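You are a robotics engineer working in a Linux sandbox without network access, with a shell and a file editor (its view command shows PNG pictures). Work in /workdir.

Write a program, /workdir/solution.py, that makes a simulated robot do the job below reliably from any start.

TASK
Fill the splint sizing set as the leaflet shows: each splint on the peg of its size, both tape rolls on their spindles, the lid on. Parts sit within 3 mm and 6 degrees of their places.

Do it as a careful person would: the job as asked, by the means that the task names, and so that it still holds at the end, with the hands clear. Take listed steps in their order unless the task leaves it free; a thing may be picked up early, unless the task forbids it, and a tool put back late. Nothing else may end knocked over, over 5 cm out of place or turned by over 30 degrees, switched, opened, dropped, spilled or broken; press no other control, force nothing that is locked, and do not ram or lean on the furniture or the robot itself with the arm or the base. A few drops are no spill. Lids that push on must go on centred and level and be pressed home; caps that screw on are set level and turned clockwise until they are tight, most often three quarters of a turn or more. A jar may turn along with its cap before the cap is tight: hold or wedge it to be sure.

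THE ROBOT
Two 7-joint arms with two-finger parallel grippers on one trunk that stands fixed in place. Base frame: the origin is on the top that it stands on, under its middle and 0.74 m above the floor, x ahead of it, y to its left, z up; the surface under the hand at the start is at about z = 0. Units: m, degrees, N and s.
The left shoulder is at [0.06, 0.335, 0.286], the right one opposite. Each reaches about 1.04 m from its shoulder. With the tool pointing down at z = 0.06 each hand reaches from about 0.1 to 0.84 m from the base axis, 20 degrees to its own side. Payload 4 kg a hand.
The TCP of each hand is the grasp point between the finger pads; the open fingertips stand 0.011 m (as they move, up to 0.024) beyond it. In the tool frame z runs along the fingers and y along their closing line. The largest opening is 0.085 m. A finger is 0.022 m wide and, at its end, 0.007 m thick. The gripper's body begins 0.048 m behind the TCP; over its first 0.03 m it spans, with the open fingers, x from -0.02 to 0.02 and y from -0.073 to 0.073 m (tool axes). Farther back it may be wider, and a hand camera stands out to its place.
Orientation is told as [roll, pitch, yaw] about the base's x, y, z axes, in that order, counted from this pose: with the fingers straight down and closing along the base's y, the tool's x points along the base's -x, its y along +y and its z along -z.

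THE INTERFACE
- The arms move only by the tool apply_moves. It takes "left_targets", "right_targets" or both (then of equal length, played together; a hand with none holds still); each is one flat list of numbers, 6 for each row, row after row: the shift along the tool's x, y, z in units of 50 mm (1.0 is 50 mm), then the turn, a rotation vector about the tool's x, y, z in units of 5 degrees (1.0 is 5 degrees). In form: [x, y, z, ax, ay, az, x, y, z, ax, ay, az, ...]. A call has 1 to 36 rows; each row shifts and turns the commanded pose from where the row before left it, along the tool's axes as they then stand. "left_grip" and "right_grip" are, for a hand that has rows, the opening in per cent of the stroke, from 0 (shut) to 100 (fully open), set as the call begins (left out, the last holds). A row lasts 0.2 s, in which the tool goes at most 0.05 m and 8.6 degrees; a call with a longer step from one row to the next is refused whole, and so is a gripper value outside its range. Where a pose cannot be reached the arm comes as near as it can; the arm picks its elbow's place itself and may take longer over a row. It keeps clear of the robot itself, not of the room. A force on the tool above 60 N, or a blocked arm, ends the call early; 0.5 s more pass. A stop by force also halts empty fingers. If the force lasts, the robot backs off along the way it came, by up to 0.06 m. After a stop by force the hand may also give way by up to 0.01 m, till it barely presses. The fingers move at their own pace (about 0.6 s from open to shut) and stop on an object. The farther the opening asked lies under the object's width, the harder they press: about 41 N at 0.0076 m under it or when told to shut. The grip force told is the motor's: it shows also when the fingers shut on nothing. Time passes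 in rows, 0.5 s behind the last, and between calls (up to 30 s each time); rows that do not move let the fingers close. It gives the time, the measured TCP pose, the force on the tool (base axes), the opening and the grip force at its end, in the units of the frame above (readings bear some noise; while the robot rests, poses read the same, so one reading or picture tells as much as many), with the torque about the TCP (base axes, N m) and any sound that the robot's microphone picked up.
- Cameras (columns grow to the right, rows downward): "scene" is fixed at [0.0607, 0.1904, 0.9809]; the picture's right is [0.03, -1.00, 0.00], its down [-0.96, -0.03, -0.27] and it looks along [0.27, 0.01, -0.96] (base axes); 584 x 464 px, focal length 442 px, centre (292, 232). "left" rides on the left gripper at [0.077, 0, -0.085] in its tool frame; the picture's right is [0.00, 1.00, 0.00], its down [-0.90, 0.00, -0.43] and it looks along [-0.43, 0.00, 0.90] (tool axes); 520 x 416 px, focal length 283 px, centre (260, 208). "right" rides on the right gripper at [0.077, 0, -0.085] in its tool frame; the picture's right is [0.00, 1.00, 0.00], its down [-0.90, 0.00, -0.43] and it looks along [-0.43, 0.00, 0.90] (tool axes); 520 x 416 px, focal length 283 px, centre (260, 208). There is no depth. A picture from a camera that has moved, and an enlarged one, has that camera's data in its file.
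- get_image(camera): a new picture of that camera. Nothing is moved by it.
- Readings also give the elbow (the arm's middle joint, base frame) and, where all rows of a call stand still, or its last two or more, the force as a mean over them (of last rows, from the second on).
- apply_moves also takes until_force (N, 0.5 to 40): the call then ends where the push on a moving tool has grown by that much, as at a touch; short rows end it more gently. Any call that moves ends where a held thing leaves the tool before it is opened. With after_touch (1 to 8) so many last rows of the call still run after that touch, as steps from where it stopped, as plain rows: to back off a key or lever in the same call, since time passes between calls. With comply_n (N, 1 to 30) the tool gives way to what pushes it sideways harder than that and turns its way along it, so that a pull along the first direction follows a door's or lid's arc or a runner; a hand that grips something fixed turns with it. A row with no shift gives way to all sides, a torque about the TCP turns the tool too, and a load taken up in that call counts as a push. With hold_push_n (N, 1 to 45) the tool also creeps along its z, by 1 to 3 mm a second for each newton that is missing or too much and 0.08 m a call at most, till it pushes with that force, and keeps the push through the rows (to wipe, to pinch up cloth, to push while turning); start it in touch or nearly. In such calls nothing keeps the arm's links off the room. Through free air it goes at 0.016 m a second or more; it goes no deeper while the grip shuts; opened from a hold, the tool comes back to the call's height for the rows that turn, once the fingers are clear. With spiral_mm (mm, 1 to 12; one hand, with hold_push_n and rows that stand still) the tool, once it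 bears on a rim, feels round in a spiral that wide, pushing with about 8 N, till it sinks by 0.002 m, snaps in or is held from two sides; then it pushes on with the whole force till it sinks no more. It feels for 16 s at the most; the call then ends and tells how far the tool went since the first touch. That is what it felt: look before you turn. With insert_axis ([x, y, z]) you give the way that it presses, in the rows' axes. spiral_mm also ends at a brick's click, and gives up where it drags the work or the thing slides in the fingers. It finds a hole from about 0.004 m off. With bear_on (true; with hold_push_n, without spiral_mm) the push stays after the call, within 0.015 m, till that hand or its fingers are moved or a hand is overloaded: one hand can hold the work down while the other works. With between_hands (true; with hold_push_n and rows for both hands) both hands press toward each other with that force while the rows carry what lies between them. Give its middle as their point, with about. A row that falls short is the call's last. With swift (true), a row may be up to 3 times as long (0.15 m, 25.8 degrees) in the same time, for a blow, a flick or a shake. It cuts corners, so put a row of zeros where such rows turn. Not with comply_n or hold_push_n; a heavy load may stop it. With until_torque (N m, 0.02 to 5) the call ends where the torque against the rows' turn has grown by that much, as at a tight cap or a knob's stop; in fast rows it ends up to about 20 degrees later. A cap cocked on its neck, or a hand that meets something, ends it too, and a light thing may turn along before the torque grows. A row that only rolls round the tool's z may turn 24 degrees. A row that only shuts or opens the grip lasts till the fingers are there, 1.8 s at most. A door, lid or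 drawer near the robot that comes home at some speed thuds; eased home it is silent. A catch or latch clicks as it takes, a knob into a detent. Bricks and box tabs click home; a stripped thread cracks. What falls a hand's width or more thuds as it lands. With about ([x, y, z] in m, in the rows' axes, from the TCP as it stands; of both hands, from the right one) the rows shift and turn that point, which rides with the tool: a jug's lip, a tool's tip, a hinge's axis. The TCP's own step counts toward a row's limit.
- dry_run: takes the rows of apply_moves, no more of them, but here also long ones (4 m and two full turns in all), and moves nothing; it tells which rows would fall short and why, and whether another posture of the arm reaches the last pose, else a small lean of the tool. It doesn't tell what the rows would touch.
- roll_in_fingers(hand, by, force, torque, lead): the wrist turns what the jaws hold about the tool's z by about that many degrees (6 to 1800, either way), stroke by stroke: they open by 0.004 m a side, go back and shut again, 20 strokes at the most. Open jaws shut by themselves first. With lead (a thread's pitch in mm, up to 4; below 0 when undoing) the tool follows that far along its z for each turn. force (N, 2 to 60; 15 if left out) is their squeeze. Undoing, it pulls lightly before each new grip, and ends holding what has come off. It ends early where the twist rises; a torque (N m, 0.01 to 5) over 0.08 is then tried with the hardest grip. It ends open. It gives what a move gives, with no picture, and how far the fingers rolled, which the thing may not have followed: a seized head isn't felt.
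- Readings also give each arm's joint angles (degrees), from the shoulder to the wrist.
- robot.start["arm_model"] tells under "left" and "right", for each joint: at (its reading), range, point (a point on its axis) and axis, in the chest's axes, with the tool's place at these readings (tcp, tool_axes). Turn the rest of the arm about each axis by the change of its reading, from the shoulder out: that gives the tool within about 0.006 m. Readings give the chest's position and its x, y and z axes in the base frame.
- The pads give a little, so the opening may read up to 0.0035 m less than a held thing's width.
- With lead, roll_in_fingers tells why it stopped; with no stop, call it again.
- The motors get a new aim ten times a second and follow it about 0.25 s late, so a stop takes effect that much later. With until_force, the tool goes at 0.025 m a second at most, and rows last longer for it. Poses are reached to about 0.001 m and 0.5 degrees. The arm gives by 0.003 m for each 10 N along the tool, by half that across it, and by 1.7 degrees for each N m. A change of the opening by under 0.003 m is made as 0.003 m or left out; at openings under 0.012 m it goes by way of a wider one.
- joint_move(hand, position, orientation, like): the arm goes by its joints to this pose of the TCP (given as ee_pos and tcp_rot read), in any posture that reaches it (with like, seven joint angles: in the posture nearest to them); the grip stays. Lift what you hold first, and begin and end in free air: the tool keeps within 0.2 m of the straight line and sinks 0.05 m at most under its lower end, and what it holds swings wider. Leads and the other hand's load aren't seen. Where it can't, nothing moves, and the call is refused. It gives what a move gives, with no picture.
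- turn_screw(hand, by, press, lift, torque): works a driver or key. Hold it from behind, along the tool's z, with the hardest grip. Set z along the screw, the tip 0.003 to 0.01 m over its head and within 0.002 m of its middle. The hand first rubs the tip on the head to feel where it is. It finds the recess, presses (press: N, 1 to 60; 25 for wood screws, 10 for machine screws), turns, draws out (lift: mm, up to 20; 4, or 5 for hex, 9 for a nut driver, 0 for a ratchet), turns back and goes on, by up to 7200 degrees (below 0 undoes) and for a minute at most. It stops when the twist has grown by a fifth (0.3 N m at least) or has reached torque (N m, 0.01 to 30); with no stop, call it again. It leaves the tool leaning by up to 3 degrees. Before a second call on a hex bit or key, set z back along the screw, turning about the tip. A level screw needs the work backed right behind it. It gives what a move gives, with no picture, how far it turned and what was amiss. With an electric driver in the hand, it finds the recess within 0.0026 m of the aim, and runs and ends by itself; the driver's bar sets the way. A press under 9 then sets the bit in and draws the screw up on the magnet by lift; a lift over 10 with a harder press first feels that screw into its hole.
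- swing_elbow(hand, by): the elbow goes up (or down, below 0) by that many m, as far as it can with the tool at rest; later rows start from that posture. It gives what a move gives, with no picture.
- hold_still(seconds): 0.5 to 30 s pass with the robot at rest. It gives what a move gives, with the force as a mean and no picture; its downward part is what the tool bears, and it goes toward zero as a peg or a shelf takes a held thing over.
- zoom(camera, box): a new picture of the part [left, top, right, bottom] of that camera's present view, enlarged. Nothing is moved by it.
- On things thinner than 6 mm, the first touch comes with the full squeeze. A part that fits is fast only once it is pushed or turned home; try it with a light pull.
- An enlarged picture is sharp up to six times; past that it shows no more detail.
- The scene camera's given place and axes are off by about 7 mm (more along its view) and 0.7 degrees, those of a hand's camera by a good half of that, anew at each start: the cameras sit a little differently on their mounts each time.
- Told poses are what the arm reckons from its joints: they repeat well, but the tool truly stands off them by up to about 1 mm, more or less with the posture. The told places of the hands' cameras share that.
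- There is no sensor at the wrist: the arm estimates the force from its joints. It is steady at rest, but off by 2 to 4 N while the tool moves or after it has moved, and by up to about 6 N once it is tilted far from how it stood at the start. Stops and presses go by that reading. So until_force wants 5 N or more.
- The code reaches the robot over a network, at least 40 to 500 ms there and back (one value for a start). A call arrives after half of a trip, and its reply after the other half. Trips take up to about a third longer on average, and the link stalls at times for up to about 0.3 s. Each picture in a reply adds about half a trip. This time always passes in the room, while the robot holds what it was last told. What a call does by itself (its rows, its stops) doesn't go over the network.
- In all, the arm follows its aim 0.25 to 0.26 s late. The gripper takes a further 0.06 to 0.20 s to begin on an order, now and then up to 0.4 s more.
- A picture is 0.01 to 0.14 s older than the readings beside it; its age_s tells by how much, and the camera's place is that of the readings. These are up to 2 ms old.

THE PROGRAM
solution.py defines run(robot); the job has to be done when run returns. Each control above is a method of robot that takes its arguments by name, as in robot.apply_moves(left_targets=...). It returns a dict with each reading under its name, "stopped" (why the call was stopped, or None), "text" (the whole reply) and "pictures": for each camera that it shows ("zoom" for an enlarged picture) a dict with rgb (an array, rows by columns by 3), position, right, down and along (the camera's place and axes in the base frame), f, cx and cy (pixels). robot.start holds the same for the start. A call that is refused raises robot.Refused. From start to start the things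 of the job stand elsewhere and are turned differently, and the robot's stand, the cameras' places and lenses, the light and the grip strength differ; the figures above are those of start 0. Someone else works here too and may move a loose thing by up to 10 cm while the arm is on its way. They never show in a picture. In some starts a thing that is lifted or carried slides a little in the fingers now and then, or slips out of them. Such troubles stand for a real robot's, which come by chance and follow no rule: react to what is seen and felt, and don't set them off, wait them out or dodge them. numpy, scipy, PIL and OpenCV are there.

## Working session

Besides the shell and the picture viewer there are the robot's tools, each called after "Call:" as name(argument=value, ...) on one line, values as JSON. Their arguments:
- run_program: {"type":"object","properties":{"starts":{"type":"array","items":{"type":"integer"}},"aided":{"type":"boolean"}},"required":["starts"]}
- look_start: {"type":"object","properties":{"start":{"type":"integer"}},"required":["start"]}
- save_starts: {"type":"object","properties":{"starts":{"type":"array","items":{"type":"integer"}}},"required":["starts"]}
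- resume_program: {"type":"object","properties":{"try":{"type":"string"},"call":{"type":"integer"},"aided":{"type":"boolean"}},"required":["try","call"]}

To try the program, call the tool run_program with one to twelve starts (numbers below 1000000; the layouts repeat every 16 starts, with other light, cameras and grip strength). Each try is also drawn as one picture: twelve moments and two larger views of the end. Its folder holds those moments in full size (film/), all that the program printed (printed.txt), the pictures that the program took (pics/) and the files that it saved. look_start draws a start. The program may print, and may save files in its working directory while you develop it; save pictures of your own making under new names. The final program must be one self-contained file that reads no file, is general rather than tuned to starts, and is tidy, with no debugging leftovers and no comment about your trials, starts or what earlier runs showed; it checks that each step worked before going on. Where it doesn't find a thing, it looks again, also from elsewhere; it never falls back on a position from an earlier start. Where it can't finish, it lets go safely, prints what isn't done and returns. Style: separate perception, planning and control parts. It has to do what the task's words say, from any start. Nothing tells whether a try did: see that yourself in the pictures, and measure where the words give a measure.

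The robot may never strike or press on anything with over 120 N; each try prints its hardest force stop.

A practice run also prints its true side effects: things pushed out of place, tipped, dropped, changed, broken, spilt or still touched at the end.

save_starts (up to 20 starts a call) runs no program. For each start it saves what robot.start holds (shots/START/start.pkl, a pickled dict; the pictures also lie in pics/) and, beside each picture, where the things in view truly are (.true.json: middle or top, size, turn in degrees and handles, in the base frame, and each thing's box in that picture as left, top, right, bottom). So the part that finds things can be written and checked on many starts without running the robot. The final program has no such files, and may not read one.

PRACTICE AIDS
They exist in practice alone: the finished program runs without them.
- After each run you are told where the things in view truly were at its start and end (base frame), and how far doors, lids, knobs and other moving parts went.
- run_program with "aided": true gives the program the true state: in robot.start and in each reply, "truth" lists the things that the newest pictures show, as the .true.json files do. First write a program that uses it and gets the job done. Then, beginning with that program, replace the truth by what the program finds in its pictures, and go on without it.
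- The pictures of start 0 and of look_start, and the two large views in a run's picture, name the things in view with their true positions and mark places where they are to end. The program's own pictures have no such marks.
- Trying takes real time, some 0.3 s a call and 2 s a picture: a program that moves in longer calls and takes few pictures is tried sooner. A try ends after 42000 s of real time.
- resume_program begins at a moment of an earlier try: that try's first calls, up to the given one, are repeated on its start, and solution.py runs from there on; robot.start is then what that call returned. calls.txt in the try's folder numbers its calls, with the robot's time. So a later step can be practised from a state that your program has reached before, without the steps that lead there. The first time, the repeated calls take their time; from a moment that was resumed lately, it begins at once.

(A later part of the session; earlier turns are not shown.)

```bash
cd /workdir && sed -n 1,420p src/2_perception.py
```

```text
# ======================================================================================
# PERCEPTION
# ======================================================================================

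# Colours are measured against the green table, which takes out each camera's cast and gain:
# name -> ranges of (hue, hue tolerance, least and most saturation, least and most log brightness).
TABLE_TINT = np.array([-0.19, -0.11])
COLOURS = {
    "red": [(-4, 21, 0.45, 9, -9, 9)], "orange": [(-48, 18, 0.5, 9, -9, 9)],
    "yellow": [(-83, 16, 0.55, 9, -9, 9)], "green": [(-145, 22, 0.47, 9, -9, 9)],
    "blue": [(127, 22, 0.42, 9, -9, 9)], "purple": [(62, 28, 0.33, 9, -9, 9)],
    "black": [(0, 180, 0, 0.17, -9, -0.6)],
    "white": [(0, 180, 0, 0.11, -0.7, 9), (-88, 26, 0, 0.19, -0.7, 9)],
    "tape": [(-60, 48, 0.08, 0.45, -1.4, 9)], "navy": [(110, 22, 0.16, 0.62, -9, -0.2)],
    "plate": [(0, 180, 0, 0.11, -0.7, 9)], "skin": [(-42, 28, 0.12, 0.42, -0.8, 9)],
    "glass": [(165, 35, 0.06, 0.26, -0.7, 0.5)], "table": [(-148, 22, 0.12, 0.4, -9, 9)],
    "paper": [(0, 180, 0, 0.13, -0.55, 9)], "carton": [(-66, 14, 0.33, 0.85, -1.2, 9)],
}


def log_colour(rgb):
    """Log ratios of red and of blue to green, and log of green."""
    log = np.log(rgb + 4)
    return np.stack([log[..., 0] - log[..., 1], log[..., 2] - log[..., 1], log[..., 1]], -1)


class Camera:
    """What has been learnt of one camera: how it sits on its mount, and the table's colour."""

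    def __init__(self):
        self.mount = np.eye(4)
        self.calibrated = False
        self.table = np.array([-0.19, -0.15, 5.0])

    def learn_table(self, views):
        pixels = np.concatenate([log_colour(view.smooth[::4, ::4]).reshape(-1, 3) for view in views])
        green = pixels[(pixels[:, 0] + pixels[:, 1] < -0.2) & (pixels[:, 0] < -0.04) & (pixels[:, 2] > 4)]
        if len(green) > 200:
            self.table = np.median(green, 0)


def camera_pose(picture):
    pose = frame(picture["position"])
    axes = np.column_stack([picture["right"], picture["down"], picture["along"]])
    pose[:3, :3] = Rotation.from_matrix(axes).as_matrix()
    return pose


class View:
    """One picture with its camera's geometry and the robot's own parts that hide some of it."""

    def __init__(self, picture, camera, told, robot_solids=()):
        self.camera, self.told = camera, told
        self.robot_solids = list(robot_solids)
        self.smooth = cv2.GaussianBlur(np.asarray(picture["rgb"], np.float32), (0, 0), 0.8)
        self.size = np.array(self.smooth.shape[1::-1])
        self.focal = picture["f"]
        self.centre = np.array([picture["cx"], picture["cy"]]) - 0.5

    @property
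    def pose(self):
        return self.told @ self.camera.mount

    @property
    def eye(self):
        return self.pose[:3, 3]

    def local(self, points):
        pose = self.pose
        return (np.asarray(points) - pose[:3, 3]) @ pose[:3, :3]

    def project(self, points):
        local = self.local(points)
        return self.centre + self.focal * local[..., :2] / np.maximum(local[..., 2:], 0.004)

    def ray(self, pixel):
        ray = self.pose[:3, :3] @ np.append((pixel - self.centre) / self.focal, 1)
        return ray / np.linalg.norm(ray)

    def on_level(self, pixel, height):
        """Where a pixel's ray meets a level plane, or None if it does not."""
        ray = self.ray(pixel)
        return self.eye + ray * (height - self.eye[2]) / ray[2] if ray[2] < -0.15 else None

    def scale(self, point):
        """Pixels to the metre at a point."""
        return self.focal / max(self.local(point)[2], 0.02)

    def contains(self, pixels, border=0):
        return ((pixels >= border) & (pixels <= self.size - 1 - border)).all(-1)

    def sample(self, image, pixels):
        flat = pixels.reshape(-1, 2).clip(-10, 5000).astype(np.float32)
        padded = np.resize(flat, (len(flat) // 512 + 1, 512, 2))
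        values = cv2.remap(image, padded, None, cv2.INTER_LINEAR, borderMode=cv2.BORDER_REPLICATE)
        return values.reshape(-1, *image.shape[2:])[:len(flat)].reshape(pixels.shape[:-1] + image.shape[2:])

    def outline(self, solid, near=0.01):
        """A solid's outline in pixels, without what lies behind the camera."""
        local = self.local(solid.points)
        front, back = local[local[:, 2] >= near], local[local[:, 2] < near]
        if not len(front):
            return np.full((1, 2), -100, np.float32)
        shares = (front[:, None, 2:] - near) / (front[:, None, 2:] - back[:, 2:])
        local = np.concatenate([front, (front[:, None] + shares * (back - front[:, None])).reshape(-1, 3)])
        return cv2.convexHull((self.centre + self.focal * local[:, :2] / local[:, 2:]).astype(np.float32))[:, 0]

    def cover(self, solids, grow=0):
        """Mask of the pixels that the solids cover."""
        mask, (width, height) = np.zeros(self.size[::-1], np.uint8), self.size
        frame_corners = np.float32([(-20, -20), (width + 20, -20), (width + 20, height + 20), (-20, height + 20)])
        for outline in map(self.outline, solids):
            if np.abs(outline).max() > 3000:
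                outline = cv2.intersectConvexConvex(outline, frame_corners)[1]
            if outline is not None:
                cv2.fillConvexPoly(mask, np.round(outline).astype(np.int32), 1)
        return cv2.dilate(mask, np.ones((2 * grow + 1,) * 2, np.uint8)) if grow else mask

    def robot_mask(self):
        return self.cover(self.robot_solids, 2 if self.camera.calibrated else 8)

    @cached_property
    def tint(self):
        """Hue, saturation and log brightness of every pixel."""
        colour = log_colour(self.smooth) - self.camera.table.astype(np.float32)
        a, b = colour[..., 0] + TABLE_TINT[0], colour[..., 1] + TABLE_TINT[1]
        return np.degrees(np.arctan2(b, a)), np.hypot(a, b), colour[..., 2]

    def colour_mask(self, name):
        hue, saturation, level = self.tint
        if name == "print":
            patch = np.ones((15, 15), np.uint8)
            sheet = cv2.morphologyEx(self.colour_mask("paper"), cv2.MORPH_CLOSE, patch, iterations=2)
            return sheet * cv2.dilate(sheet * (cv2.morphologyEx(level, cv2.MORPH_BLACKHAT, patch) > 0.3), patch)
        return np.any([(np.abs(wrap(hue - centre)) <= tolerance) & (saturation >= weak) & (saturation <= strong)
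                       & (level >= dark) & (level <= bright)
                       for centre, tolerance, weak, strong, dark, bright in COLOURS[name]], 0).astype(np.float32)

    @cached_property
    def gradients(self):
        return [cv2.Sobel(self.smooth, cv2.CV_32F, *order, ksize=1) / 2 for order in ((1, 0), (0, 1))]

    @cached_property
    def edge_floor(self):
        """Least slope that counts as an edge and not as grain."""
        return max(1.5, 2.5 * np.median(np.linalg.norm(self.gradients[0][::3, ::3], axis=-1)))

    def slope(self, pixels, normals):
        dx, dy = (self.sample(gradient, pixels) for gradient in self.gradients)
        return np.linalg.norm(dx * normals[..., :1] + dy * normals[..., 1:], axis=-1)

    def find_edges(self, pixels, normals, reach):
        """Offset along each normal to the clearest edge nearby, and whether there is one."""
        steps = np.arange(-reach - 0.5, reach + 0.75, 0.5)
        slope = self.slope(pixels[:, None] + steps[:, None] * normals[:, None], normals[:, None])
        before, middle, after = slope[:, :-2], slope[:, 1:-1], slope[:, 2:]
        peaks = (middle >= before) & (middle >= after) & (middle > self.edge_floor)
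        merit = peaks * np.sqrt(middle) * np.exp(-0.5 * (steps[1:-1] / reach) ** 2)
        rows, best = np.arange(len(pixels)), merit.argmax(1)
        a, b, c = before[rows, best], middle[rows, best], after[rows, best]
        fine = np.clip(0.5 * (a - c) / np.minimum(a - 2 * b + c, -1e-6), -1, 1)
        return steps[1:-1][best] + 0.5 * fine, peaks.any(1)

    def best_shift(self, pixels, normals, reach):
        """The shift of a whole outline that lays it best on the picture's edges."""
        steps = np.linspace(-reach, reach, 2 * int(min(reach / 1.2, 20)) + 1)
        shifts = np.stack(np.meshgrid(steps, steps), -1).reshape(-1, 2)
        every = max(1, len(pixels) // 120)
        slope = self.slope(pixels[::every] + shifts[:, None], normals[::every])
        return shifts[np.minimum(slope, 5 * self.edge_floor).mean(1).argmax()]


def bearing(view, point):
    """The side from which a view shows a point."""
    x, y, _ = view.eye - point
    return np.degrees(np.arctan2(y, x))


# ---- fitting a shape's outline to the edges in pictures --------------------------------

@dataclass
class Fit:
    pose: np.ndarray
    support: float
    seen: float


def outline_samples(view, solids, hidden, see_through=False):
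    """Visible points on the solids' outlines, their normals in the picture, and the share seen."""
    points, normals, total = [np.zeros((0, 3))], [np.zeros((0, 2))], 0
    ranges = [np.linalg.norm(solid.points.mean(0) - view.eye) for solid in solids]
    large = [np.ptp(solid.points, axis=0).max() > 0.1 for solid in solids]
    order = sorted(range(len(solids)), key=lambda k: (
        large[k], -solids[k].points[:, 2].mean() if large[k] else ranges[k] - solids[k].flat))
    hidden = hidden.copy()
    for solid in (solids[k] for k in order):
        if view.local(solid.points)[:, 2].min() < 0.01:
            continue
        pixels = view.project(solid.points)
        first = cv2.convexHull(pixels.astype(np.float32), returnPoints=False)[:, 0]
        second = np.roll(first, -1)
        sides = pixels[second] - pixels[first]
        lengths = np.linalg.norm(sides, axis=1) + 1e-9
        ends = np.concatenate([[0], np.cumsum(lengths)])
        along = np.arange(0, ends[-1] - 1e-6, np.clip(ends[-1] / 60, 1.5, 5))
        side = np.searchsorted(ends, along, "right") - 1
        share = ((along - ends[side]) / lengths[side])[:, None]
        spots = solid.points[first[side]] * (1 - share) + solid.points[second[side]] * share
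        pixels = view.project(spots)
        visible = view.contains(pixels, 4) & (view.sample(hidden, pixels) == 0)
        total += len(spots)
        points.append(spots[visible])
        normals.append((sides[side, ::-1] * (1, -1) / lengths[side, None])[visible])
        if not solid.flat and not see_through:
            hidden |= view.cover([solid], 2)
    points = np.concatenate(points)
    return points, np.concatenate(normals), len(points) / max(total, 1)


def nearer(view, solids, point):
    """Those of the solids that could hide something at a point."""
    lines = point + np.linspace(0.02, 1, 60)[:, None] * (view.eye - point)
    return [solid for solid in solids
            if (gaps := solid.distance(lines, 0.2)).argmin() > 0 or gaps[0] < 0]


def fit_outline(views, shape, pose, shift, turn, reach, blockers=(), axes=None, search=0.0, slack=0.25 * MM):
    """Refines a pose. `shift` and `turn` are how far it may be off along and about `axes`,
    `reach` is how far edges are sought at first, and `search` how far the whole outline.
    The fit's support is the share of the outline that has an edge within `slack`."""
    axes = np.eye(3) if axes is None else axes
    middle = np.concatenate([solid.points for solid in shape]).mean(0)
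    spread = np.concatenate([np.broadcast_to(shift, 3), np.radians(np.broadcast_to(turn, 3))]) + 1e-7
    masks = [view.robot_mask() | view.cover(nearer(view, blockers, carry(pose, middle)), 3) for view in views]
    total, support, seen = np.zeros(6), 0.0, 0.0
    stages = [None] * bool(search) + [1.0, 1.0, 0.6, 0.4, 0.25, 0.15, 0.0, 0.0]
    for stage in stages:
        pivot, solids = carry(pose, middle), placed(shape, pose)
        rows, offsets, widths, shares = [], [], [], []
        for view, mask in zip(views, masks):
            points, normals, share = outline_samples(view, solids, mask)
            shares.append(share)
            if len(points) < 8:
                continue
            pixels, local = view.project(points), view.local(points)
            width = max(2.5, (stage or 0) * reach * view.scale(pivot))
            if stage is None:
                offset = normals @ view.best_shift(pixels, normals, max(3, search * view.scale(pivot)))
            else:
                offset, found = view.find_edges(pixels, normals, width)
                offset = np.where(found, offset, np.nan)
            depth = local[:, 2:]
            pull = np.hstack([normals, -(normals * local[:, :2]).sum(1, keepdims=True) / depth])
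            pull = (view.focal / depth * pull) @ view.pose[:3, :3].T
            rows.append(np.hstack([pull @ axes, np.cross(points - pivot, pull) @ axes]))
            offsets.append(offset)
            widths.append(np.full(len(points), width))
        if not rows:
            return Fit(pose, 0.0, 0.0)
        rows, offsets, widths = np.concatenate(rows), np.concatenate(offsets), np.concatenate(widths)
        found = ~np.isnan(offsets)
        step = robust_step(rows[found], offsets[found], widths[found] / 4, total, spread)
        total += step
        pose = frame(pivot) @ twist(axes @ step[:3], axes @ step[3:]) @ frame(-pivot) @ pose
        near = np.clip(slack * max(view.scale(pivot) for view in views), 1.0, 6 * slack / MM)
        support = np.count_nonzero(np.abs(offsets[found] - rows[found] @ step) < near) / len(offsets)
        seen = max(shares)
    return Fit(pose, support, seen)


def robust_step(rows, offsets, widths, so_far, spread):
    """Least-squares step that discounts stray edges and is drawn back to the first guess."""
    step, prior = np.zeros(6), 1 / spread ** 2
    for ease in (4, 2, 1, 1, 1):
        weights = 1 / (1 + ((offsets - rows @ step) / (ease * widths)) ** 2) ** 2
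        step = np.linalg.solve((rows.T * weights) @ rows + np.diag(prior),
                               (rows.T * weights) @ offsets - prior * so_far)
    return step


def fit_stand(views, world, guess=None, reach=3 * MM, search=0.0, free=False, blockers=()):
    """The stand's pose; `free` lets its height and tilt take up an uncalibrated camera's error."""
    guess = world.stand if guess is None else guess
    level = frame((*guess[:2, 3], 0), yaw_of(guess))
    on_it = [part for part in world.parts if part.seated and part.kind != "lid"]
    shape = [BASE_SHAPE, PLATE_SHAPE] + [post for k, post in enumerate(POST_SHAPES)
                                         if all(part.post != k for part in on_it)]
    shape += [part.shape[0].at(part.seat) for part in on_it]
    shift, turn = ((0.02, 0.02, 4 * MM), (0.5, 0.5, 5)) if free else ((0.02, 0.02, 0.1 * MM), (0.02, 0.02, 5))
    others = world.fixtures() + world.part_solids(without=on_it + [world.lid]) + list(blockers)
    return fit_outline(views, shape, level, shift, turn, reach, others, search=search)


def calibrate_mount(camera, views, poses):
    """Finds the mount that makes several views of the stand agree; returns the stand's pose."""
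    marks = np.array([(x, y, z) for x in (-0.1, 0.1) for y in (-0.05, 0.05) for z in (0.02, 0.05)])
    measured = [view.local(carry(pose, marks)) for view, pose in zip(views, poses)]
    first = frame((*poses[0][:2, 3], 0), yaw_of(poses[0]))

    def unpack(x):
        return twist(x[:3], x[3:6]), first @ frame((x[6], x[7], 0), np.degrees(x[8]))

    def misfit(x):
        mount, stand = unpack(x)
        errors = [carry(view.told @ mount, local) - carry(stand, marks) for view, local in zip(views, measured)]
        return np.concatenate([np.ravel(errors) / (0.4 * MM), x[:3] / (3 * MM), x[3:6] / np.radians(0.3)])

    camera.mount, stand = unpack(least_squares(misfit, np.zeros(9), x_scale=0.001).x)
    camera.calibrated = True
    return stand


# ---- finding the large things: colour votes of all views on a grid over the table ----------

class Votes:
    """For each cell of the table and a height, the share of views that see a colour there."""
    CELL = 5 * MM
    CORNER = np.array([-0.3, -0.7])
    COUNT = (280, 320)

    def __init__(self, views):
        self.views = views
        self.open = [1 - view.robot_mask().astype(np.float32) for view in views]
        self.masks, self.maps = {}, {}

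    def place(self, index):
        return self.CORNER + self.CELL * np.array(np.unravel_index(index, self.COUNT))

    def level(self, colour, height):
        if colour not in self.masks:
            self.masks[colour] = [np.dstack([view.colour_mask(colour) * free, free])
                                  for view, free in zip(self.views, self.open)]
        if (colour, height) not in self.maps:
            cells = np.moveaxis(np.indices(self.COUNT), 0, -1) * self.CELL + self.CORNER
            points = np.dstack([cells, np.full(self.COUNT, height)])
            tally = np.zeros(self.COUNT + (2,), np.float32)
            for view, mask in zip(self.views, self.masks[colour]):
                pixels = view.project(points)
                steep = view.eye[2] - height > 0.45 * np.linalg.norm(cells - view.eye[:2], axis=-1)
                tally += view.sample(mask, pixels) * (view.contains(pixels) & steep)[..., None]
            self.maps[colour, height] = tally[..., 0] / (tally[..., 1] + 0.3)
        return self.maps[colour, height]

    def search(self, marks, period):
        """Best level pose for marks (x, y, z in mm, colour, weight), and its score."""
        pad, best = 60, (-np.inf, None)
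        maps = {key: np.pad(self.level(key[0], key[1] * MM), pad) for key in {(m[3], m[2]) for m in marks}}
        spots = np.array([(m[0], m[1], 0) for m in marks]) * MM
        for yaw in range(0, period, 3):
            score = np.zeros(self.COUNT, np.float32)
            cells = np.round(carry(frame(yaw=yaw), spots)[:, :2] / self.CELL).astype(int) + pad
            for (i, j), (_, _, z, colour, weight) in zip(cells, marks):
                score += weight * maps[colour, z][i:i + self.COUNT[0], j:j + self.COUNT[1]]
            if score.max() > best[0]:
                best = score.max(), frame((*self.place(score.argmax()), 0), yaw)
        return best[1], best[0] / sum(max(m[4], 0) for m in marks)

    def bare_table(self):
        """Points with nothing but table round them."""
        bare = ndimage.minimum_filter(ndimage.uniform_filter(self.level("table", 0.0), 13), 9) > 0.4
        cells = np.argwhere(bare[::6, ::6]) * 6
        return np.c_[self.CORNER + cells * self.CELL, np.zeros(len(cells))]

    def cartons(self):
        """Boxes round the large patches of cardboard."""
        labels, count = ndimage.label(ndimage.binary_opening(self.level("carton", 0.07) > 0.7, np.ones((9, 9))))
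        boxes = []
        for k in range(1, count + 1):
            corners = cv2.boxPoints(cv2.minAreaRect(np.argwhere(labels == k).astype(np.float32)))
            corners = self.CORNER + corners * self.CELL
            boxes.append(Solid([(x, y, z) for x, y in corners for z in (0, 0.135)]))
        return boxes


def border(half_x, half_y, spacing):
    xs = np.linspace(-half_x, half_x, round(2 * half_x / spacing) + 1)
    ys = np.linspace(-half_y, half_y, round(2 * half_y / spacing) + 1)
    return [(x, y) for x in xs for y in (-half_y, half_y)] + [(x, y) for x in (-half_x, half_x) for y in ys[1:-1]]


def stand_marks(world):
    marks = [(x, y, 22, "plate", 1) for x, y in border(117, 53, 26)]
    marks += [(x, y, 22, "plate", -1) for x, y in border(131, 67, 28)]
    for part in world.parts[:-1]:
        x, y = part.seat[:2, 3] / MM
        if part.seated:
            marks.append((x, y, 44, part.colour, 2))
        else:
            marks.append((x, y, 44, "skin", 3 if part.kind == "splint" else -3))
    return marks


def lid_marks():
    marks = [(x, 0, 85, "navy", 5) for x in range(-28, 29, 8)]
    marks += [(x, y, 85, "navy", -2) for x, y in border(46, 20, 20)]
    return marks + [(x, y, 70, "glass", 0.7) for x, y in border(115, 50, 35)]


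def find_leaflet(votes, world):
    """The pose at which the leaflet's face covers the most print and the least else."""
    known, merits = world.stand_solids() + world.part_solids(), []
    for view in votes.views:
        merit = np.maximum(2 * view.colour_mask("print"), 1.1 * view.colour_mask("paper")) - 1
        merits.append((merit * (1 - (view.robot_mask() | view.cover(known, 4))))[::4, ::4])

    def pose(x):
        return frame((x[0], x[1], 0), 300 * x[2])

    def loss(x):
        face, total = LEAFLET_FACE.at(pose(x)), 0.0
        for view, merit in zip(votes.views, merits):
            corners = np.round(view.outline(face) / 4).astype(np.int32)
            total -= (merit * cv2.fillConvexPoly(np.zeros(merit.shape, np.uint8), corners, 1)).sum()
        return total

    density = ndimage.uniform_filter(votes.level("print", LEAFLET_RISE * MM / 2), 45)
    middle = votes.place(density.argmax())
    simplices = [np.append(middle, yaw / 300) + 0.06 * np.eye(4, 3) for yaw in range(0, 360, 45)]
    best = min((minimize(loss, simplex[-1], method="Nelder-Mead",
                         options={"initial_simplex": simplex, "xatol": 2 * MM, "fatol": np.inf})
```

```bash
cd /workdir && sed -n 420,770p src/2_perception.py
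```

```text
                         options={"initial_simplex": simplex, "xatol": 2 * MM, "fatol": np.inf})
                for simplex in simplices), key=lambda result: result.fun)
    return pose(best.x) if best.fun < -1000 else None


def find_stand(votes, world):
    pose, score = votes.search(stand_marks(world), 360)
    return pose if score > 0.35 else None


def find_lid(votes):
    pose, score = votes.search(lid_marks(), 180)
    return pose if score > 0.35 else None


def fit_lid(views, world, guess, reach=3 * MM, search=0.0, free=False):
    """The lid's pose: first from its dark handle, then with its faint walls as well."""
    shift, turn = ((0.02, 0.02, 0.01), (5, 5, 5)) if free else ((0.02, 0.02, 0.1 * MM), (0.02, 0.02, 5))
    handle = fit_outline(views, LID_SHAPE[1:], guess, shift, turn, reach, search=search)
    whole = fit_outline(views, LID_SHAPE, handle.pose, shift, turn, (3 if free else 1.5) * MM, world.fixtures())
    return Fit(whole.pose, handle.support, handle.seen)


# ---- finding parts by their colour ----------------------------------------------------------

@dataclass
class Patch:
    """A patch of one colour in a view, and the point that it shows if its height is as expected."""
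    view: View
    outline: np.ndarray
    pixel: np.ndarray
    point: np.ndarray

    def misses(self, point):
        """How far the patch's line of sight passes from a point."""
        return np.linalg.norm(np.cross(point - self.view.eye, self.view.ray(self.pixel)))


@dataclass
class Sighting:
    pose: np.ndarray
    middle: np.ndarray
    score: float


def accounted_for(view, part, world, anywhere):
    """Mask of what is known not to be the part; `anywhere` leaves room for its lying on the stand."""
    solids = world.fixtures()
    if not anywhere or part.colour == "white":
        solids += world.stand_solids()
    if part.colour in ("black", "blue") and world.lid.pose is not None:
        solids.append(world.lid.body.at(world.lid.pose))
    solids += [other.body.at(world.seat_of(other)) for other in world.parts[:-1]
               if other.seated and other is not part and (other.colour == part.colour or not anywhere)]
    return view.robot_mask() | view.cover(solids, 2)


def centroid(outline):
    moments = cv2.moments(outline)
    return np.array([moments["m10"], moments["m01"]]) / max(moments["m00"], 1e-9)


def patches(view, part, mask, height):
    """Those patches of a mask that are about as large as the part would be at a height."""
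    mask = cv2.morphologyEx(mask, cv2.MORPH_CLOSE, np.ones((3, 3)))
    if part.kind == "lid":
        mask = cv2.morphologyEx(mask, cv2.MORPH_OPEN, np.ones((int(0.009 * view.focal / view.eye[2]) | 1,) * 2))
    narrow, _, long = np.sort(np.ptp(part.body.points, axis=0))
    found = []
    for contour in cv2.findContours(mask.astype(np.uint8), cv2.RETR_EXTERNAL, cv2.CHAIN_APPROX_SIMPLE)[0]:
        outline = cv2.convexHull(contour)[:, 0].astype(np.float32)
        if (area := cv2.contourArea(outline)) < 6:
            continue
        point = view.on_level(pixel := centroid(outline), height)
        if point is not None and np.linalg.norm(point - view.eye) < 2.6:
            if 0.2 < area / (view.scale(point) ** 2 * narrow * long) < 7:
                found.append(Patch(view, outline, pixel, point))
    return found


def twins(part, world):
    """Where the other parts of the same colour are."""
    return [carry(world.pose_of(other), other.centre) for other in world.parts
            if other is not part and other.colour == part.colour and other.pose is not None]


def stray_patches(view, part, world, height):
    """Patches that might be the part, however it lies and on whatever."""
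    mask = view.colour_mask(part.colour) * (1 - accounted_for(view, part, world, anywhere=True))
    return [patch for patch in patches(view, part, mask, height)
            if all(patch.misses(twin) > 0.015 for twin in twins(part, world))]


def match_outline(patch, part, mask, unknown):
    """Slides a standing part's silhouette over a patch: colour inside counts, colour round it against."""
    view, pose = patch.view, frame(patch.point * (1, 1, 0))
    outline = view.outline(part.body.at(pose)) - view.project(patch.point)
    rim = max(2, int(3 * MM * view.scale(patch.point)))
    half = int(min(np.abs(outline).max(), 300)) + rim + 1
    inside = np.zeros((2 * half + 1,) * 2, np.uint8)
    cv2.fillConvexPoly(inside, np.round(outline + half).astype(np.int32), 1)
    ring = cv2.dilate(inside, cv2.getStructuringElement(cv2.MORPH_ELLIPSE, (2 * rim + 1,) * 2)) - inside
    kernel = (inside / inside.sum() - ring / ring.sum()).astype(np.float32)
    (left, top), (right, bottom) = patch.outline.min(0).astype(int), patch.outline.max(0).astype(int)
    field = np.pad(mask + 0.3 * unknown.astype(np.float32), half, constant_values=0.3)
    field = field[top:bottom + 2 * half + 1, left:right + 2 * half + 1]
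    _, score, _, corner = cv2.minMaxLoc(cv2.matchTemplate(field, kernel, cv2.TM_CCORR))
    best = view.on_level(np.add(corner, (left, top)), patch.point[2])
    if best is None:
        return Sighting(pose, patch.point, 0.0)
    return Sighting(frame(best * (1, 1, 0)), best, score / (0.7 if part.kind == "roll" else 1))


def standing_round(view, part, world):
    """Yields where a view shows a splint or roll standing on the table, by its colour and its edges."""
    unknown = accounted_for(view, part, world, anywhere=False)
    mask = view.colour_mask(part.colour) * (1 - unknown)
    matches = [match_outline(patch, part, mask, unknown) for patch in patches(view, part, mask, part.centre[2])]
    for match in sorted(matches, key=lambda match: -match.score)[:5]:
        if match.score < 0.35:
            break
        fit = fit_outline([view], [part.body], match.pose, (0.01, 0.01, 1 * MM), 0.01, 2 * MM)
        if fit.support >= 0.5 and fit.seen >= 0.4:
            middle = carry(fit.pose, part.centre)
            sharpness = min(1.0, view.scale(middle) * part.width / 20)
            yield Sighting(frame(middle * (1, 1, 0), part.yaw), middle, match.score * fit.support * sharpness)


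def standing_lid(view, lid, world):
    """Yields where a view shows the lid standing on the table, by its handle."""
    for patch in stray_patches(view, lid, world, lid.centre[2]):
        guess = max((frame(patch.point * (1, 1, 0), lid.yaw + turn) for turn in range(-90, 90, 5)),
                    key=lambda pose: overlap([patch], lid, pose))
        if apart(guess, world.stand) < 0.11 or overlap([patch], lid, guess) < 0.65:
            continue
        if (fit := fit_lid([view], world, guess)).support > 0.9:
            middle = carry(fit.pose, lid.centre)
            yield Sighting(fit.pose, middle, fit.support * min(1.0, view.scale(middle) / 700))


def standing(views, part, world):
    """Where a part may stand on the table, the likeliest first."""
    finder, merged = standing_lid if part.kind == "lid" else standing_round, []
    for match in sorted((match for view in views for match in finder(view, part, world)), key=lambda m: -m.score):
        same = [other for other in merged if np.linalg.norm(other.middle - match.middle) < 0.03]
        if same:
            same[0].score += match.score
        elif all(np.linalg.norm(match.middle - twin) > 0.03 for twin in twins(part, world)):
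            merged.append(match)
    return sorted(merged, key=lambda match: -match.score)


def track_parts(view, world, skip=None):
    """Brings the places of the parts that stand on the table up to date from one picture."""
    for part in world.parts:
        if part is skip or part.seated or (part.pose is not None and not part.on_table):
            continue
        for match in standing([view], part, world):
            moved = np.inf if part.pose is None else apart(match.pose, part.pose)
            close = np.linalg.norm(match.middle - view.eye) < 0.45
            if close and (moved < 0.025 or match.score > 0.6 and not 0.15 < moved < np.inf):
                part.pose = match.pose
                break


# ---- measuring a part from close by ---------------------------------------------------------

SOFT_EDGE = 0.4 * MM        # the sheen on a round wall blurs its outline


def fit_resting(view, part, world):
    """Refines where a splint or roll rests, at the height and tilt that it has, unless it is on its head."""
    turn = (0.01, 0.01, 10 if 25 < tilt_of(part.pose) < 155 else 0.01)
    others = world.solids(without=[part, world.lid])

    def fit_from(guess):
        fit = fit_outline([view], part.shape, guess, (0.01, 0.01, 0.1 * MM), turn, 2 * MM, others,
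                          search=6 * MM, slack=SOFT_EDGE)
        fit.pose[2, 3] = guess[2, 3]
        return fit

    fit = fit_from(part.pose)
    if part.kind == "splint" and part.on_table and fit.support < 0.85:
        on_head = fit_from(part.turned_over(part.pose))
        if on_head.support > max(0.8, fit.support + 0.15):
            return on_head
    return fit


def fit_on_post(view, part, world):
    """How a splint or roll sits on its post; a small rise is put down to the camera."""
    others = world.part_solids(without=[part, world.lid])
    guess = frame(world.seat_of(part)[:3, 3], part.yaw)
    facing = frame(yaw=bearing(view, guess[:3, 3]))[:3, :3]
    fit = fit_outline([view], part.shape, guess, (0.01 * MM, 2 * MM, 0.01), 0.01, 2.5 * MM, others, facing,
                      slack=SOFT_EDGE)
    if fit.pose[2, 3] < guess[2, 3] + SEAT_RISE:
        fit.pose[2, 3] = guess[2, 3]
    return fit


def fit_held(views, part, tool, hold):
    """A held part's pose; it may have slid along the pads and turned between them."""
    shape, turn = (LID_SHAPE[1:], (0.3, 8, 3)) if part.kind == "lid" else (part.shape, (0.3, 8, 0.3))
    return fit_outline(views, shape, tool @ hold, (5 * MM, 0.5 * MM, 5 * MM), turn, 2 * MM,
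                       axes=tool[:3, :3], search=6 * MM)


def overlap(found, part, pose):
    """How well a part's silhouettes match its patches, from 0 to 1."""
    body, total = Solid(carry(pose, part.body.points)), 0.0
    for patch in found:
        outline = patch.view.outline(body)
        shared = cv2.intersectConvexConvex(outline, patch.outline)[0] if len(outline) > 2 else 0.0
        total += shared / (cv2.contourArea(outline) + cv2.contourArea(patch.outline) - shared)
    return total / len(found)


def crossing(found):
    """The point that lies nearest to the rays of patches from several sides."""
    across = [np.eye(3) - np.outer(ray, ray) for ray in (patch.view.ray(patch.pixel) for patch in found)]
    pull = 1e-4 * np.eye(3)
    return np.linalg.solve(sum(across) + pull,
                           sum(a @ patch.view.eye for a, patch in zip(across, found)) + pull @ found[-1].point)


def aligned(found, part, pose):
    """Shifts a pose until the middles of the part's silhouettes lie on those of its patches."""
    body = Solid(carry(pose, part.body.points))
    expected = [replace(patch, pixel=centroid(patch.view.outline(body))) for patch in found]
    return shifted(pose, crossing(found) - crossing(expected))


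def settled(part, pose):
    """A part that seems to rest on the table, on an end or on its side, is taken to do just that."""
    if part.kind == "lid":
        return frame((*pose[:2, 3], 0), yaw_of(pose)) if pose[2, 3] < 4 * MM and tilt_of(pose) < 3 else pose
    if part.kind == "roll" and tilt_of(pose) > 100:
        pose = part.turned_over(pose)
    tilt, (x, y, z) = 90 * round(tilt_of(pose) / 90), carry(pose, part.centre)
    height = (part.width if tilt == 90 else part.height) / 2
    if abs(tilt_of(pose) - tilt) > 15 or z > height + 8 * MM:
        return pose
    return frame((x, y, height), heading_of(pose), tilt) @ frame(-part.centre)


def fit_fallen(found, views, part, world):
    """The pose of a part that may lie any way and on anything, from its patches and close views."""
    if part.kind == "lid":
        turns = itertools.product(range(0, 180, 10), range(-30, 31, 15), range(-30, 31, 15))
    else:
        pitches = (0, 20, 45, 70, 90) + (110, 135, 180) * (part.kind == "splint")
        turns = [(yaw, pitch, 0) for pitch in pitches for yaw in range(0, 360, 15 if pitch % 180 else 360)]
    poses = [aligned(found, part, twist(crossing(found), turn) @ frame(-part.centre))
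             for turn in Rotation.from_euler("ZYX", list(turns), degrees=True).as_rotvec()]
    others, fits, tried = world.solids(without=[part, world.lid]) * (part.kind != "lid"), [], []
    for pose in sorted(poses, key=lambda pose: -overlap(found, part, pose)):
        if len(tried) < 8 and all(pose[:3, 2] @ other[:3, 2] < np.cos(np.radians(20)) for other in tried):
            tried.append(pose)
            pose = fit_outline(views, [part.body], pose, 5 * MM, 15, 4 * MM, others).pose
            if part.kind == "lid":
                pose = fit_lid(views, world, pose, 1.5 * MM, free=True).pose
            pose = settled(part, pose)
            singly = [fit_outline([view], [part.body], pose, (3 * MM, 3 * MM, 0.1 * MM), 0.01, 2 * MM, others,
                                  search=3 * MM, slack=SOFT_EDGE) for view in views]
            fits.append(Fit(pose, np.mean([fit.support for fit in singly]), max(fit.seen for fit in singly)))
    return max(fits, key=lambda fit: fit.support)


def colour_share(view, part, pose):
    """How much of what is visible of a part's outline has the part's colour."""
    inside = view.cover([part.body.at(pose)])
    inside &= 1 - (view.robot_mask() | view.cover(placed(part.shape[1:2] * (part.kind == "roll"), pose)))
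    return view.colour_mask(part.colour)[inside > 0].sum() / (inside.sum() + 1)


def confirm(wide, close, part, world):
    """The part's refined pose if a view and its enlargement show it about where it should be, else None."""
    if part.kind == "lid":
        fit = fit_lid([wide, close], world, part.pose, search=12 * MM, free=not part.on_table)
        needed = 0.9 if part.on_table else 0.7
    elif world.on_stand(part):
        fit, needed = fit_on_post(close, part, world), 0.45
    else:
        fit, needed = fit_resting(close, part, world), 0.5
    if fit.support < needed or fit.seen < 0.3 or colour_share(close, part, fit.pose) < 0.3:
        return None
    return fit.pose


def spin_scores(view, part, world):
    """For each yaw that a splint may have, degree by degree: how well its window and vents show there."""
    (heights, radii), pose = part.profile, part.pose @ frame(yaw=-part.yaw)
    hidden = view.robot_mask() | view.cover(nearer(view, world.part_solids([part, world.lid]), part.middle), 3)
    image = np.log(view.smooth + 8)
    spins = np.radians(np.arange(360.0))[:, None]

    def read(angles, levels):
        """Colour and visibility of spots on the wall, for every spin."""
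        around = spins + angles - np.pi / 2
        radius = np.interp(levels, heights, radii)
        outward = np.stack([np.cos(around), np.sin(around), np.zeros_like(around)], -1)
        points = carry(pose, outward * radius[:, None] + levels[:, None] * UP)
        sight = view.eye - points
        normals = (outward + 0.2 * (levels > heights[1])[:, None] * UP) @ pose[:3, :3].T
        facing = (normals * sight).sum(-1) / np.linalg.norm(sight, axis=-1)
        pixels = view.project(points)
        shown = view.contains(pixels, 2) & (view.sample(hidden, pixels) == 0)
        return view.sample(image, pixels), np.clip((facing - 0.08) / 0.25, 0, 1) * shown

    def window(grow):
        t = np.radians(np.linspace(-25, 205, 24))
        levels = 0.69 * part.height + ((6.2 + 0.73 * part.post) * MM + grow) * np.sin(t)
        across = ((4.6 + 0.5 * part.post) * MM + grow) * np.cos(t)
        return read(np.arcsin(across / np.interp(levels, heights, radii)), levels)

    def vents(aside):
        angles = np.repeat([-np.pi / 2, np.pi / 2], 3) + aside / radii[0]
        return read(angles, np.tile([8, 16, 24], 2) * MM)

    def evidence(contrast, weight):
        return (weight * (np.tanh(contrast / 0.25) - 0.3)).sum(1)

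    score = np.zeros(360)
    for gap in (0.35 * MM, 0.7 * MM):
        (inner, seen_inner), (outer, seen_outer) = window(-gap), window(gap)
        score += 0.5 * evidence(np.abs(outer - inner).max(-1), np.minimum(seen_inner, seen_outer))
    (left, seen_left), (right, seen_right) = vents(-1.9 * MM), vents(1.9 * MM)
    for aside in (-0.7 * MM, 0, 0.7 * MM):
        hole, _ = vents(aside)
        contrast = np.minimum(np.abs(left - hole).max(-1), np.abs(right - hole).max(-1))
        score += evidence(contrast, np.minimum(seen_left, seen_right))
    return score


def best_spin(scores):
    """The spin that the scores single out, or None if they leave it open."""
    scores = ndimage.gaussian_filter1d(scores, 1.0, mode="wrap")
    best = int(scores.argmax())
    offsets = wrap(np.arange(360.0) - best)
    if scores[best] < 2.0 or scores[best] - scores[np.abs(offsets) > 25].max() < 1.8:
        return None
    weights = np.maximum(scores - 0.8 * scores[best], 0) * (np.abs(offsets) < 10)
    return best + weights @ offsets / weights.sum()
```

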